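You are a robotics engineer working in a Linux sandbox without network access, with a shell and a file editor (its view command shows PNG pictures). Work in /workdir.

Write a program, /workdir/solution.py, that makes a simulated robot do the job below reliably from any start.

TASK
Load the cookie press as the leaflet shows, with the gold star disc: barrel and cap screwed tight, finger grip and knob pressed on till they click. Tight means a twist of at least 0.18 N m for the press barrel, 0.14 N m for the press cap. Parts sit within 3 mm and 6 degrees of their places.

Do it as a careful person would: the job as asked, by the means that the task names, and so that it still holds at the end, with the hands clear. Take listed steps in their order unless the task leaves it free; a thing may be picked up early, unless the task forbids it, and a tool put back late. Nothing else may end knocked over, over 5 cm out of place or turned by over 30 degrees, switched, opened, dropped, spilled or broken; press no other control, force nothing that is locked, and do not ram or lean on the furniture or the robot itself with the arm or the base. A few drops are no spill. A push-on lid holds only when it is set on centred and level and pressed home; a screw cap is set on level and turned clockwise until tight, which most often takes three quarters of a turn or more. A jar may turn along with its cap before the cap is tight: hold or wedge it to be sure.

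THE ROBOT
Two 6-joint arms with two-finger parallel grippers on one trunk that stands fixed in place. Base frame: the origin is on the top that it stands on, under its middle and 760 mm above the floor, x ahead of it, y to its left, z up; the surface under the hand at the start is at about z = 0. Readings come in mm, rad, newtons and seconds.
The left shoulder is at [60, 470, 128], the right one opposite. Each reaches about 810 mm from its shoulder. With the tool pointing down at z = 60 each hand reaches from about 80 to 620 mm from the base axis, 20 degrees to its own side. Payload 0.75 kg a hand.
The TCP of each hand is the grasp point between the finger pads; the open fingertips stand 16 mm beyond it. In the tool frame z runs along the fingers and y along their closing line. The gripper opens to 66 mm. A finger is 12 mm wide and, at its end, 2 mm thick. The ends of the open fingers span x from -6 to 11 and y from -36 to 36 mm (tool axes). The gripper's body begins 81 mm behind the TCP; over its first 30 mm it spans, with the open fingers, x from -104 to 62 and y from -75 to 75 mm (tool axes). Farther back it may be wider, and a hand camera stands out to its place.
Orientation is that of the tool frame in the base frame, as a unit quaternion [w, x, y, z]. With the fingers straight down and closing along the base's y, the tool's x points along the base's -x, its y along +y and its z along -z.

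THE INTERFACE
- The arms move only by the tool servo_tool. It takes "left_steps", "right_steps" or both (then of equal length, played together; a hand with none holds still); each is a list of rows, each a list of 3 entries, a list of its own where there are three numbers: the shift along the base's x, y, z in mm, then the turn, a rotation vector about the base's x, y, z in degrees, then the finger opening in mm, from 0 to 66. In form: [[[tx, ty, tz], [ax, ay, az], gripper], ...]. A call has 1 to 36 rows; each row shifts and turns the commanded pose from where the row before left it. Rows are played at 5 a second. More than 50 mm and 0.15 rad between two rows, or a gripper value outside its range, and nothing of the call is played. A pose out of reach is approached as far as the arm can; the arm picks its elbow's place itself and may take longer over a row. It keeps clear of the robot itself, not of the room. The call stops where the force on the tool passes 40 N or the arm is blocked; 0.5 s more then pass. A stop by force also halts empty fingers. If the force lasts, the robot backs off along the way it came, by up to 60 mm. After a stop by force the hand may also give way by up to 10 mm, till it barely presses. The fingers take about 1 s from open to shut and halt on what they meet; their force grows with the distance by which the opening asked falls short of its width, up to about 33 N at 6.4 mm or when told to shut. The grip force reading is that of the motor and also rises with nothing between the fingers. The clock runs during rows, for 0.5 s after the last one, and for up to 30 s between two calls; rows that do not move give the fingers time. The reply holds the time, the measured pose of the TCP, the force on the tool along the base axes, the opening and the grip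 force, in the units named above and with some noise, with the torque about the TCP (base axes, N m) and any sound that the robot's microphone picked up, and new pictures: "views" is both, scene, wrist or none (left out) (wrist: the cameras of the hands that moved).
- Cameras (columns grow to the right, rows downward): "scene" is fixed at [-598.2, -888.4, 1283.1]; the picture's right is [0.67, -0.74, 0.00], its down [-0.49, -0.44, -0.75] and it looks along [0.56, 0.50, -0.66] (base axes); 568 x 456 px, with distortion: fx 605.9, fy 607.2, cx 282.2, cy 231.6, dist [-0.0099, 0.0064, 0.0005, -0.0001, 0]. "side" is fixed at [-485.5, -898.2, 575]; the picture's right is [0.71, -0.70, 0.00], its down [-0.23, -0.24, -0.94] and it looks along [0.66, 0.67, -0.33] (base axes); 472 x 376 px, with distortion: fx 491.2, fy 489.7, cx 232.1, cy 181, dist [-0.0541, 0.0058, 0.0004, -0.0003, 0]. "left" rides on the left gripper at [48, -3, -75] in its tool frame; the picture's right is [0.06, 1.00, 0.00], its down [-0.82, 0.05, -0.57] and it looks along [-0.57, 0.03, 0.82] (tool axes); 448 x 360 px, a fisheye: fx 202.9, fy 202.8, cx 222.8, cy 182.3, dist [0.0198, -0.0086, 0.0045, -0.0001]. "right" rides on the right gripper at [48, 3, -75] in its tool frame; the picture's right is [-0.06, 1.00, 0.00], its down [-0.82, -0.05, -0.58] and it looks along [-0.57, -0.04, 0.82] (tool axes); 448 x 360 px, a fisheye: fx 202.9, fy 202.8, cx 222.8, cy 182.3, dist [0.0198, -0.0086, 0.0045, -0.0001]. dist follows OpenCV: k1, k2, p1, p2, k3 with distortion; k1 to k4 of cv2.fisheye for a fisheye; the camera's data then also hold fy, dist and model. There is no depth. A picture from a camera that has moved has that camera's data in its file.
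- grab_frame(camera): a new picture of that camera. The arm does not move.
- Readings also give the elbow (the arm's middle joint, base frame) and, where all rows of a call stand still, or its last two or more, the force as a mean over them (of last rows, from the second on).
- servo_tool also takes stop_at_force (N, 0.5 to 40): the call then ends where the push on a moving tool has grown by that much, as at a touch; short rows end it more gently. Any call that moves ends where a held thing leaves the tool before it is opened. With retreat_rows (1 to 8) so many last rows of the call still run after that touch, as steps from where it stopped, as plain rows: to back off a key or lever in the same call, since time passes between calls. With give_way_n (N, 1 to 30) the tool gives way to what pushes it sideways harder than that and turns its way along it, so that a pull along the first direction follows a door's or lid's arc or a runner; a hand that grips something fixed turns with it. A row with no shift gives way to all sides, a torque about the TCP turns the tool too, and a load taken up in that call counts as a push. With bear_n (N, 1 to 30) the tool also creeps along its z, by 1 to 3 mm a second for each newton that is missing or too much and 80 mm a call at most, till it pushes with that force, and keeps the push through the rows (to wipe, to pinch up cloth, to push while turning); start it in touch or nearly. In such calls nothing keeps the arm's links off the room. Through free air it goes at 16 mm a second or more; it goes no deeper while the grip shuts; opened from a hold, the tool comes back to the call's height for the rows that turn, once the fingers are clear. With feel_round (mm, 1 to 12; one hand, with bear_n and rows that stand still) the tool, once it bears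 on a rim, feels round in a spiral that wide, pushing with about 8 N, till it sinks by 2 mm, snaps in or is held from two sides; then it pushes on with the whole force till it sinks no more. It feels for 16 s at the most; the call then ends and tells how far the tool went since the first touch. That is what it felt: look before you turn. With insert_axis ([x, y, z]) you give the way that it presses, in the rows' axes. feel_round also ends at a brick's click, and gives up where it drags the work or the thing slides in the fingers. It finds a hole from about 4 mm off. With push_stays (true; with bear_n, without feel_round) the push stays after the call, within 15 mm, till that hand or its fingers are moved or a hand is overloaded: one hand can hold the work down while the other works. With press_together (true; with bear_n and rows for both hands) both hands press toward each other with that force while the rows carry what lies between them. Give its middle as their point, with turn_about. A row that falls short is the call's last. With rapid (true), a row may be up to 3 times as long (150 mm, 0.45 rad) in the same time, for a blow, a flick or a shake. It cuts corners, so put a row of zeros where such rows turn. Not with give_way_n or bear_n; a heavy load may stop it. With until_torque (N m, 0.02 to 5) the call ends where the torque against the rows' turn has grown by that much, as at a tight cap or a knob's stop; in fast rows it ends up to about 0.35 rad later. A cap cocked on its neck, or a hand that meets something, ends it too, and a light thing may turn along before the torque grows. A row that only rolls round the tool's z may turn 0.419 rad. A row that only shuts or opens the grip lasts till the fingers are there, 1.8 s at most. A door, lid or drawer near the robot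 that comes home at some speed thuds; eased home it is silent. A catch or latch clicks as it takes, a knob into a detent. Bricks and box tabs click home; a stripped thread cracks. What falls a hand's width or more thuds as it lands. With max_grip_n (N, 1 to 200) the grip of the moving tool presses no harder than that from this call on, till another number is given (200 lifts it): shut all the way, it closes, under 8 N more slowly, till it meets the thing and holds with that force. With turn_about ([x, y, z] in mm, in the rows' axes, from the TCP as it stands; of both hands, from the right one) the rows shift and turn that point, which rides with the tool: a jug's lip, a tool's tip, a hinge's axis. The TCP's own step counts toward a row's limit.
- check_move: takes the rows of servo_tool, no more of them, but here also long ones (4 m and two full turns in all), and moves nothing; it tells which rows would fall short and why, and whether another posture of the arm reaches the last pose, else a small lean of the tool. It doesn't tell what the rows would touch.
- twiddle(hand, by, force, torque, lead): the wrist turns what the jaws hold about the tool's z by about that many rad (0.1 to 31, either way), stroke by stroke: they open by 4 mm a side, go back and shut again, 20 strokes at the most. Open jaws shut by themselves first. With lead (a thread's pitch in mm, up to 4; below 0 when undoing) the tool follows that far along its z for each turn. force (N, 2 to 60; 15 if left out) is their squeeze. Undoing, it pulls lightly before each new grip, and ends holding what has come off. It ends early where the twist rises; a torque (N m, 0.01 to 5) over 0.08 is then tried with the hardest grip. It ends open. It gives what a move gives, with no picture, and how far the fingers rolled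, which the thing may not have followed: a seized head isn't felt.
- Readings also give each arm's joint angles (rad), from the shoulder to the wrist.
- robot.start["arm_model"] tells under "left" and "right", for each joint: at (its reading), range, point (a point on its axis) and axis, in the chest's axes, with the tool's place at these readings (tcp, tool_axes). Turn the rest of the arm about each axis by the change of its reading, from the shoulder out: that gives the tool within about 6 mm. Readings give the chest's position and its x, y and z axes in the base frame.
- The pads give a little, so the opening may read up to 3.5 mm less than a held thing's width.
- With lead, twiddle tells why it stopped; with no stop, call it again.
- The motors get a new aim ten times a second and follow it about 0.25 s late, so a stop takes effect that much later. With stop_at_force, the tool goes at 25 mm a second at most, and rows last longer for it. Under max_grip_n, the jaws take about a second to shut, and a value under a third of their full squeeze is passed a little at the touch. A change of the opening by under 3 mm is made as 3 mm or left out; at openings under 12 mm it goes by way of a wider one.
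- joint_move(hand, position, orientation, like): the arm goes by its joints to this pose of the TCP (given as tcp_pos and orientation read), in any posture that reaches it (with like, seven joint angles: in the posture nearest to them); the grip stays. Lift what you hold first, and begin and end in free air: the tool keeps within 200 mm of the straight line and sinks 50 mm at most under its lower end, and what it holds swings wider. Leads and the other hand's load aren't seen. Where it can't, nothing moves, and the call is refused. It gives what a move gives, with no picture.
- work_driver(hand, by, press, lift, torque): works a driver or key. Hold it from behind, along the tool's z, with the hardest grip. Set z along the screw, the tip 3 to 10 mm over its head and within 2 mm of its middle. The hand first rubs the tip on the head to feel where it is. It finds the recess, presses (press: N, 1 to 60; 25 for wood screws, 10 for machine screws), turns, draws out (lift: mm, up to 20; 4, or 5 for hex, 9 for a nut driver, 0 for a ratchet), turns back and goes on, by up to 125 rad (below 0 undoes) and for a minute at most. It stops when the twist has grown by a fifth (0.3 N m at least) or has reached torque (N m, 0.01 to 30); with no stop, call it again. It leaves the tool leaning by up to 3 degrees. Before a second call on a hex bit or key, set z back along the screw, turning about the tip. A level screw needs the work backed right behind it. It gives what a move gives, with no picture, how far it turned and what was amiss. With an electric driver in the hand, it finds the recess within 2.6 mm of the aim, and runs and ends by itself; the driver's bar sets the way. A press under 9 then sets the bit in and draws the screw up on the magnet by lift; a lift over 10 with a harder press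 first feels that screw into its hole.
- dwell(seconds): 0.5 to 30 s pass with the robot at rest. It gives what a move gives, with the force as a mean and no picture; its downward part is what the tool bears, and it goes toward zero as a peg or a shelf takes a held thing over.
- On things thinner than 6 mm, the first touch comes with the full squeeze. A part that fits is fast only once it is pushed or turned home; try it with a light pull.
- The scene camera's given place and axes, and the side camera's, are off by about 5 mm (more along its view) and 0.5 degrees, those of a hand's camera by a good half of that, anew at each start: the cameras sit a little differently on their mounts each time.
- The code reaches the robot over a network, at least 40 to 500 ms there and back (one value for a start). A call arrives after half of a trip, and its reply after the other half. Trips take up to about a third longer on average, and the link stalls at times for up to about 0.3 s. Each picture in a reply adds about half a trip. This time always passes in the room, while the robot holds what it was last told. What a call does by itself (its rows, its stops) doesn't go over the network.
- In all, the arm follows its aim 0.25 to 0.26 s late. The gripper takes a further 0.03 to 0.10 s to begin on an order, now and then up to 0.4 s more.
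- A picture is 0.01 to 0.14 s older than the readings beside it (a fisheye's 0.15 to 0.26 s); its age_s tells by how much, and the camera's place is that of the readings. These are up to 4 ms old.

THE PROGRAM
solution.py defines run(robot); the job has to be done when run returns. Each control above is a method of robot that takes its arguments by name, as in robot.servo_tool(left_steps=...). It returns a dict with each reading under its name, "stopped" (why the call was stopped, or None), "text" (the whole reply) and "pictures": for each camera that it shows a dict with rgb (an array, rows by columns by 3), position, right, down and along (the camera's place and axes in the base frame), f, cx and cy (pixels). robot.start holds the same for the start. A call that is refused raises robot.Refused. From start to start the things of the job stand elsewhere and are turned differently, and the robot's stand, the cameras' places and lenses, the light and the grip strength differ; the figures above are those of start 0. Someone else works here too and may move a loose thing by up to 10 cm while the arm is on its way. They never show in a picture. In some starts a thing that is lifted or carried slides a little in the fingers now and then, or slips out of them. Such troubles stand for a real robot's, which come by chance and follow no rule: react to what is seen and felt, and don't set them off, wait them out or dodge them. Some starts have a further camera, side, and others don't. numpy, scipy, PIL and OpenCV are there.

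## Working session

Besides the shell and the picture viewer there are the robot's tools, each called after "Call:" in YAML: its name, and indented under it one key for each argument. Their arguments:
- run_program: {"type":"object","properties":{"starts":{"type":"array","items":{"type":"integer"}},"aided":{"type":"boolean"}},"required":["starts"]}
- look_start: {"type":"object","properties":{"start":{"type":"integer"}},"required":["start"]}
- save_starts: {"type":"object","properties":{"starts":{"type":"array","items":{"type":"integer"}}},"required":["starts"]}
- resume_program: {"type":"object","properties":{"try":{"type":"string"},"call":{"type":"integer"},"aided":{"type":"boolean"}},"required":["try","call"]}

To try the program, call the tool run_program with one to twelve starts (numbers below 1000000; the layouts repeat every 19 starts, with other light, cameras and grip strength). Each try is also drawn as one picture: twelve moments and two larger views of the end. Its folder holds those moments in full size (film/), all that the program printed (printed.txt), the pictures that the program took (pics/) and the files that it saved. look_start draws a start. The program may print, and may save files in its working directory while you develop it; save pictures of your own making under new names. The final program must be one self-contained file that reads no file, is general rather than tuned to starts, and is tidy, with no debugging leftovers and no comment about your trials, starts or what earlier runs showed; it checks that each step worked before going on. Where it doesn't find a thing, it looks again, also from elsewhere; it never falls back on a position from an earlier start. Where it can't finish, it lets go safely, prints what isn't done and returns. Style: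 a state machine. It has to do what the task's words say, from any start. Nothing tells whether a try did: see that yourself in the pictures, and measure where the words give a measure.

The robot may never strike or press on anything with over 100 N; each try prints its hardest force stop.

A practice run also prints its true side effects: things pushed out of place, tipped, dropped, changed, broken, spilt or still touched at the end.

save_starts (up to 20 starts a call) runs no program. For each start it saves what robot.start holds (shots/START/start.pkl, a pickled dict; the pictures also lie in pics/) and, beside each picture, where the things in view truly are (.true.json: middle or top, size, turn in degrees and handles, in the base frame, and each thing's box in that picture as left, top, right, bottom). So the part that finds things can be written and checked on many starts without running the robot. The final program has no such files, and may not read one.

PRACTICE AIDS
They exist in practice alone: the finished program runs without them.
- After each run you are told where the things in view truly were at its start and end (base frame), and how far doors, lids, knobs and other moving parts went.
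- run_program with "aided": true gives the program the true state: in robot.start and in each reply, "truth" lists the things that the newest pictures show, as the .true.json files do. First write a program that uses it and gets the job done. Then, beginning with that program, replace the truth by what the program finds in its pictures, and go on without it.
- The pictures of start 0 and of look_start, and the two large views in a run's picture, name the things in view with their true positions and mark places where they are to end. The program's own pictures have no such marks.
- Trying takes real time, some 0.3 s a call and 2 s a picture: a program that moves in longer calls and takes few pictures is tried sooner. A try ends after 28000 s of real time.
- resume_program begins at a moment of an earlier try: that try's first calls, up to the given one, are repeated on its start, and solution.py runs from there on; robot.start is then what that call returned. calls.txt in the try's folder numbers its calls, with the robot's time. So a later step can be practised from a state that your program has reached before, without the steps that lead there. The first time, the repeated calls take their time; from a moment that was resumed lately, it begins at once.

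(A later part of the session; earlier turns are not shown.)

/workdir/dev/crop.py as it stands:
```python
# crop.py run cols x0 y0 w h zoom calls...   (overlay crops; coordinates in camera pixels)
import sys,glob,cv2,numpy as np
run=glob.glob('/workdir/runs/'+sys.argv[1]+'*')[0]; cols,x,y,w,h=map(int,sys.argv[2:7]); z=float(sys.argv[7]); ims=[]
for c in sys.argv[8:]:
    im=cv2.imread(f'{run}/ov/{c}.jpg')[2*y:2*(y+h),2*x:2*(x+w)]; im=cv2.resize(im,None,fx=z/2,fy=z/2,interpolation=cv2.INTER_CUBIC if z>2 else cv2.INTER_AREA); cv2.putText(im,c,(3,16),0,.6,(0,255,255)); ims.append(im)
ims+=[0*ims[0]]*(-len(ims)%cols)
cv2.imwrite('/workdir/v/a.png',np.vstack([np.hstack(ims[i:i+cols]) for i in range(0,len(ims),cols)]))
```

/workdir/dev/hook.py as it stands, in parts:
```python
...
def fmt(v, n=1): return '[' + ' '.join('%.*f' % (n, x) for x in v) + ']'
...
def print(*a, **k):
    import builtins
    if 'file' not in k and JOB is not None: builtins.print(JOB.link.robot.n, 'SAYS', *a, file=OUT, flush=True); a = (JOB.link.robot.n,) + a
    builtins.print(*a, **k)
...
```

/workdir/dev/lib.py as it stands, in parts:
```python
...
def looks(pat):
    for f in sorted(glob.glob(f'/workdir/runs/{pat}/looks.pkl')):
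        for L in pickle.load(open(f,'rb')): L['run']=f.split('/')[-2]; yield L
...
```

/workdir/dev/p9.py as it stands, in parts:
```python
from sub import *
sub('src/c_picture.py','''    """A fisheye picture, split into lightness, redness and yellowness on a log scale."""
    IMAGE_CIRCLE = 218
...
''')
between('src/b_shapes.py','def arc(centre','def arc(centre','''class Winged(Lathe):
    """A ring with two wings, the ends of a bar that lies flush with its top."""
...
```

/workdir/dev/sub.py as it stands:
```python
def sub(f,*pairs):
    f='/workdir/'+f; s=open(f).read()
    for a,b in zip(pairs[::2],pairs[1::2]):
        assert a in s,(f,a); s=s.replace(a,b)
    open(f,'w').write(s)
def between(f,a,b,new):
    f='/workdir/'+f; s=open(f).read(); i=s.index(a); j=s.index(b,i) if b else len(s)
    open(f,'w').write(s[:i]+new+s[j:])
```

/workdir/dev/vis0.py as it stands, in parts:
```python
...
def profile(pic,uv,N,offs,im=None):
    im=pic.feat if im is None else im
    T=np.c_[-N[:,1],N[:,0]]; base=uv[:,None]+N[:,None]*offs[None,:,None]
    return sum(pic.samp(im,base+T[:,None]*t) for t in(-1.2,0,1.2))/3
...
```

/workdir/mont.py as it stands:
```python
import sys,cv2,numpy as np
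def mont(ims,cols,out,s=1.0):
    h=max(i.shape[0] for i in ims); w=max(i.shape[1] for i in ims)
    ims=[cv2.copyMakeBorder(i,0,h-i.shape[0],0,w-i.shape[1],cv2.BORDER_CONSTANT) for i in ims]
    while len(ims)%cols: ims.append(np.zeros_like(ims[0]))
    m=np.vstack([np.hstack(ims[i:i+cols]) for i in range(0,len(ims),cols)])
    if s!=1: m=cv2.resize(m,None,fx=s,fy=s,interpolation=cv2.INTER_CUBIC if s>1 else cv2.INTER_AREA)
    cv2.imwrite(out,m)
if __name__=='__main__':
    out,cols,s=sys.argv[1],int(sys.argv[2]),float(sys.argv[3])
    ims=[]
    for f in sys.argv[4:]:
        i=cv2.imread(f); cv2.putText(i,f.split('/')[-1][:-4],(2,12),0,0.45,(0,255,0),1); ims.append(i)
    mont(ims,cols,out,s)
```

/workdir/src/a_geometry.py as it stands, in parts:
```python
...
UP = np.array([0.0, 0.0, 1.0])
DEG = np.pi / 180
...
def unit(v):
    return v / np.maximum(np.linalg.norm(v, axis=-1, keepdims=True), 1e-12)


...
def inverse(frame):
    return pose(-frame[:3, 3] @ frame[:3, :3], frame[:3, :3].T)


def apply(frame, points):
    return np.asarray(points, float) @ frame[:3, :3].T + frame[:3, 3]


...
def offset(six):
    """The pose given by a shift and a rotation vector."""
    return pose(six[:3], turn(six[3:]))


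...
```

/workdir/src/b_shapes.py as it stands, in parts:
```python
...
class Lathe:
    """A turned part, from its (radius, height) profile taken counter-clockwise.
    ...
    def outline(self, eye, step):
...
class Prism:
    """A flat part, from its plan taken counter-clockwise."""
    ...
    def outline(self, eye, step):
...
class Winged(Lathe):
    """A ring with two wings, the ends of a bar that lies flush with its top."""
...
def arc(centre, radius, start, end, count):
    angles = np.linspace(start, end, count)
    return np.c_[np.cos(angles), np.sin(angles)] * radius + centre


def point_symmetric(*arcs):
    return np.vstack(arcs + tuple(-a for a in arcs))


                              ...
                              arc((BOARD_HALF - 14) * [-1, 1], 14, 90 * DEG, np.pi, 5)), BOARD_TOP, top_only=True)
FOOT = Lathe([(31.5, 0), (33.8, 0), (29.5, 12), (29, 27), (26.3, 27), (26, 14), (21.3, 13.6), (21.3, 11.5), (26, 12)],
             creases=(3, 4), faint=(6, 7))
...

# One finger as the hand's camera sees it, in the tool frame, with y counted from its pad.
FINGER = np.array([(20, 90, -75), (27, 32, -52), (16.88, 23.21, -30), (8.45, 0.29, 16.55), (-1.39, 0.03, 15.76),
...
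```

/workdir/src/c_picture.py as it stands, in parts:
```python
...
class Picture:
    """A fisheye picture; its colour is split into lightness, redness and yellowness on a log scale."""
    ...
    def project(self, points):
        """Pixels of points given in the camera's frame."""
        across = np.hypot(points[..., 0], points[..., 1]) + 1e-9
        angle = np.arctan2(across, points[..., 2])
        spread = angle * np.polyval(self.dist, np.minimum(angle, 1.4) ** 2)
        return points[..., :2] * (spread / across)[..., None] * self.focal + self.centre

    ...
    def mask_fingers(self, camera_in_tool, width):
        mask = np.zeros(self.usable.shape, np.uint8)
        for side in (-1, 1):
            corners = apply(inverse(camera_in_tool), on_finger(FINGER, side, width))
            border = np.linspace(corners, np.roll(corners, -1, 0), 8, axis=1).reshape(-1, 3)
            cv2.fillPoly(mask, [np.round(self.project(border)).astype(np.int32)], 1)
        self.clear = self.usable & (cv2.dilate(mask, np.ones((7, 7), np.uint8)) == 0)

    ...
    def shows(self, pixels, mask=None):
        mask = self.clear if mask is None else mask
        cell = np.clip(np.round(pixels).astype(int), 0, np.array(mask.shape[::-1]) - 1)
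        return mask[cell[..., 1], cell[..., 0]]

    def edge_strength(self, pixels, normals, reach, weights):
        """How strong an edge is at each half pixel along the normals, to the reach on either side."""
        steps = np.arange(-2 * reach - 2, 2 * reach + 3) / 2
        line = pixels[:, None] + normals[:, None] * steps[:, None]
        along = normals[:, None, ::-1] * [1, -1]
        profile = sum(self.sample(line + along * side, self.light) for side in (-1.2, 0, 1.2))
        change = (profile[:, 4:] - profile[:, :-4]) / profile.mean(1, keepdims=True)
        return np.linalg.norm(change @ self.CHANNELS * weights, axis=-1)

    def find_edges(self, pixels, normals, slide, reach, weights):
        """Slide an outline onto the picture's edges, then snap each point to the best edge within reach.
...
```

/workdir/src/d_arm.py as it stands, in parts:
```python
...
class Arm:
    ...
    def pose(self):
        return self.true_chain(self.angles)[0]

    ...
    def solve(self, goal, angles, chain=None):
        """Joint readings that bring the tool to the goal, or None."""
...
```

```bash
cd /workdir; for s in 19 21 23 26 27 30 33 35; do awk '/^== /{if(st=="CARRY")printf "%s:%d(%d) ", p, $(NF-2)-c, g; st=$2; p=$3; c=$(NF-2); g=0; pc=0} /creep/{pc=1} /glide/{if(pc)g++; pc=0} /look/{pc=0} END{print ""}' runs/019_start$s/dbg.txt; done; c1=$(grep "look dough" runs/019_start30/dbg.txt | grep rel | awk '{print $1}' | sed -n '1p;3p;$p'); python3 dev/crop.py 019_start30 3 120 30 210 200 2.3 $c1; cp v/a.png v/b.png;  c1=$(grep "look dough" runs/019_start27/dbg.txt | grep rel | awk '{print $1}' | sed -n '1p;3p;$p'); python3 dev/crop.py 019_start27 3 120 30 210 200 2.3 $c1;  python3 -c "
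import cv2,numpy as np; cv2.imwrite('v/a.png',np.vstack([cv2.imread('v/b.png'),cv2.imread('v/a.png')]))"
```

```text
star:17(0) barrel:21(0) dough:44(0) 
star:17(0) barrel:20(0) dough:43(0) plunger:39(0) 
star:32(1) barrel:33(0) dough:41(0) plunger:37(0) cap:1(0) 
star:17(0) barrel:31(0) dough:39(0) plunger:32(0) cap:51(1) finger:208(9) 
star:17(0) barrel:22(0) dough:36(0) plunger:30(0) cap:52(1) finger:151(8) knob:41(1) 
star:16(0) barrel:21(0) dough:43(0) plunger:37(0) cap:52(1) finger:160(9) 
star:17(0) barrel:24(0) dough:48(0) plunger:41(0) cap:49(1) finger:147(6) knob:40(1) 
star:24(0) barrel:26(0) dough:37(0) plunger:34(0) cap:53(1) finger:47(1) knob:41(1) 
```

View /workdir/v/a.png

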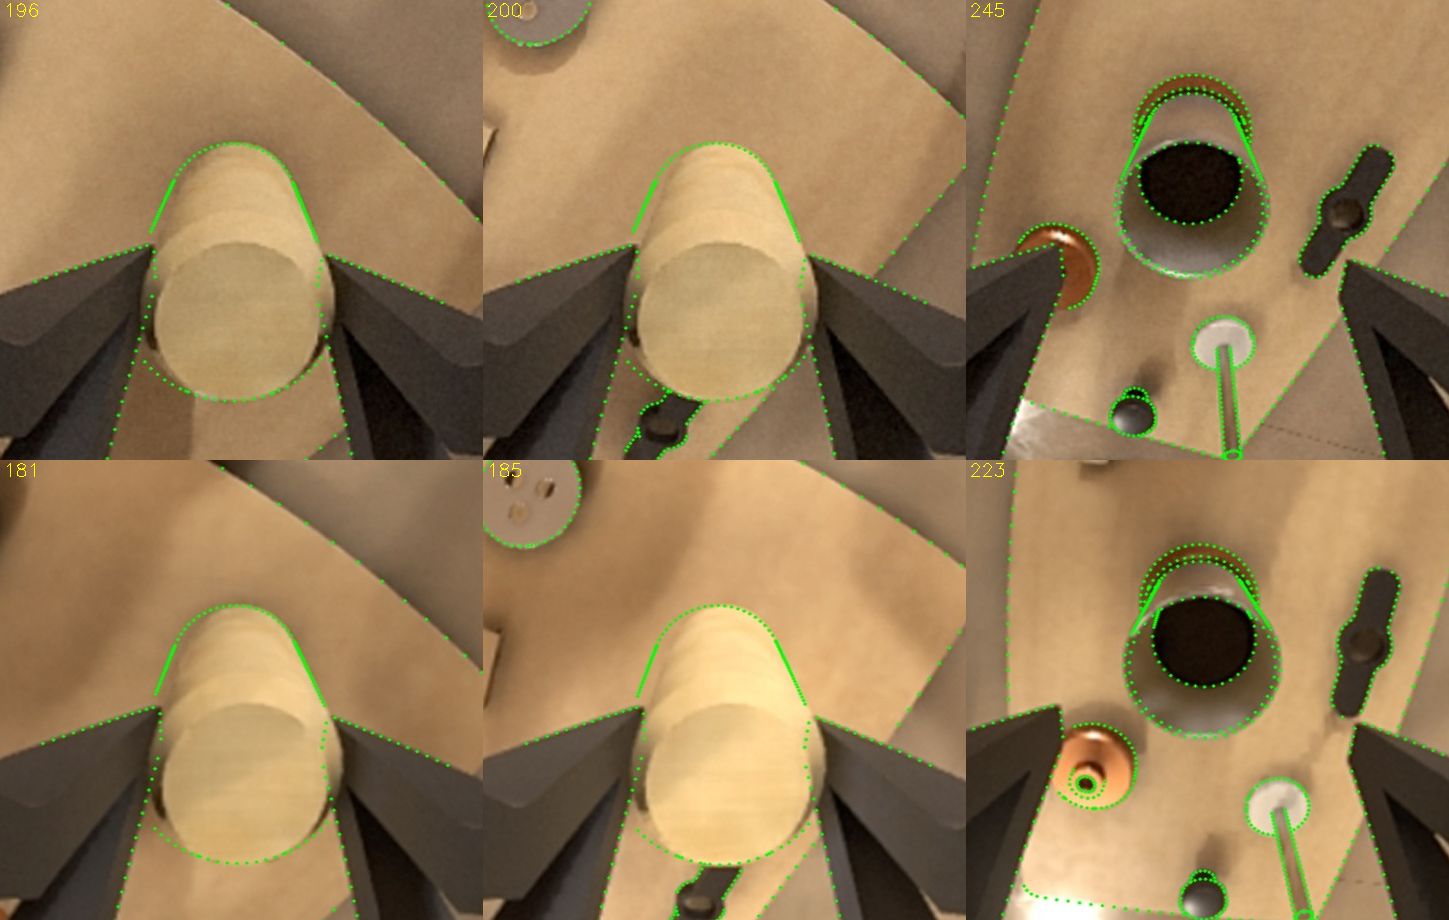

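```bash
cd /workdir/dev; export OMP_NUM_THREADS=1 OPENBLAS_NUM_THREADS=1; python3 - <<'E'
from sub import *
sub('src/c_picture.py','/ profile.mean(1, keepdims=True)','/ np.exp(np.log(profile).mean(1, keepdims=True))')
between('src/b_shapes.py','FOOT = Lathe','# One finger as','''FOOT = Lathe([(31.5, 0), (33.8, 0), (29.5, 12.6), (29.3, 26.8), (26.3, 26.8), (26.3, 13.4), (21.7, 13.4), (21.7, 11.6),
              (26, 11.6)], creases=(3, 4), faint=(6, 7))
DISC = Lathe([(0, 0), (24.6, 0), (24.6, 1.8), (0, 1.8)])
DOUGH = Lathe([(0, 0), (18.2, 0), (21, 4), (21, 74), (18.2, 78), (0, 78)])
PLUNGER = Lathe([(0, 0), (21.8, 0), (22.4, 3.3), (22.4, 8.1), (5, 8.1), (5, 107.7), (0, 107.7)], creases=(5,))
BARREL = Lathe([(23.8, 0), (25.3, 0), (25.3, 115), (23.8, 115)], creases=(3,), faint=(0, 1))
CAP = Lathe([(0, 0), (29.1, 0), (29.1, 12.8), (26.8, 15.5), (11, 15.5), (11, 27.1), (10.2, 28), (6, 28), (6, 15),
             (0, 15)], creases=(7,))
GRIP = Winged(11.8, 16.3, 10.6, Prism(point_symmetric(arc((38.4, 0), 9.75, -90 * DEG, 90 * DEG, 7)), 4.5))
KNOB = Lathe([(0, 0), (10.3, 0), (10.6, 11.6), (17.2, 17), (17.8, 18.6), (17.8, 26.8), (16.8, 28.2), (9.9, 31.3),
              (0, 32)])

''')
E
cat > t28.py <<'E'
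from lib import *
from scipy.optimize import minimize
prev=None
for L in looks('019*'):
    if L['held']=='dough' and prev['held'] is None:
        pc=Picture(L['data']); pc.mask_fingers(L['cit'],L['width']); rel=inverse(L['tool'])@prev['poses']['dough']; rel[1,3]-=apply(rel,UP*60)[1]
        x=np.array([1.03,.9,1.03,0,0,0,0,0]); C=inverse(L['cit'])
        def W(x): 
            r=rel@pose(UP*60)@offset(np.r_[x[3:],0])@pose(-UP*60); c=apply(r,UP*39); return pose(c,np.diag(x[:3]))@pose(-c)@r
        for reach in (4,3,2,2,1.5):
            w=W(x); O=DOUGH.outline(apply(np.linalg.inv(w),L['cit'][:3,3]),1.5); pr=lambda w,q:pc.project(apply(C@w,q)); O=O[pc.shows(pr(w,O[:,:3]))]; u=pr(w,O[:,:3])
            N=unit(pr(w,O[:,:3]+.1*O[:,3:6])-u)[:,::-1]*[1,-1]; mv,st=pc.find_edges(u,N,0,reach,np.array([1,1.5,2.5])); wt=np.tanh(st/.2)/(1+(mv/(.5*reach))**2)
            J=np.array([np.sum((pr(W(x+1e-5*e),O[:,:3])-u)*N,1)/1e-5 for e in np.eye(8)]).T; P=np.r_[0,0,0,100,100,1e4,1/(.2*DEG)**2,1/(.2*DEG)**2]
            x=x+np.linalg.solve(J.T@(J*wt[:,None])+np.diag(P),J.T@(wt*mv)-P*x)
        print(L['run'],L['width'],fmt(x[:3],3),fmt(x[3:6]),fmt(x[6:]/DEG),'%.2f'%np.median(abs(mv)))
    prev=L
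E
python3 t28.py
```

```text
019_start19 36.4 [0.995 0.876 0.965] [0.1 0.0 -0.0] [0.1 -0.0] 0.20
019_start21 36.4 [0.978 0.889 1.000] [0.1 0.0 0.0] [0.1 -0.2] 0.15
019_start23 36.4 [0.971 0.884 0.999] [0.0 0.0 -0.0] [0.1 -0.1] 0.21
019_start24 36.7 [0.955 0.883 1.029] [0.0 0.0 -0.0] [0.2 -0.1] 0.27
019_start26 36.1 [0.982 0.865 0.988] [-0.0 -0.0 0.0] [-0.0 -0.0] 0.16
019_start27 36.2 [1.016 0.874 0.962] [0.0 0.0 0.0] [0.1 -0.2] 0.14
019_start30 36.5 [0.997 0.872 0.969] [0.0 0.0 0.0] [0.0 -0.1] 0.17
019_start33 36.5 [0.998 0.885 0.980] [0.1 0.1 -0.0] [0.1 -0.2] 0.18
019_start35 37.0 [0.970 0.891 0.994] [-0.0 -0.0 -0.0] [-0.0 0.1] 0.21
```

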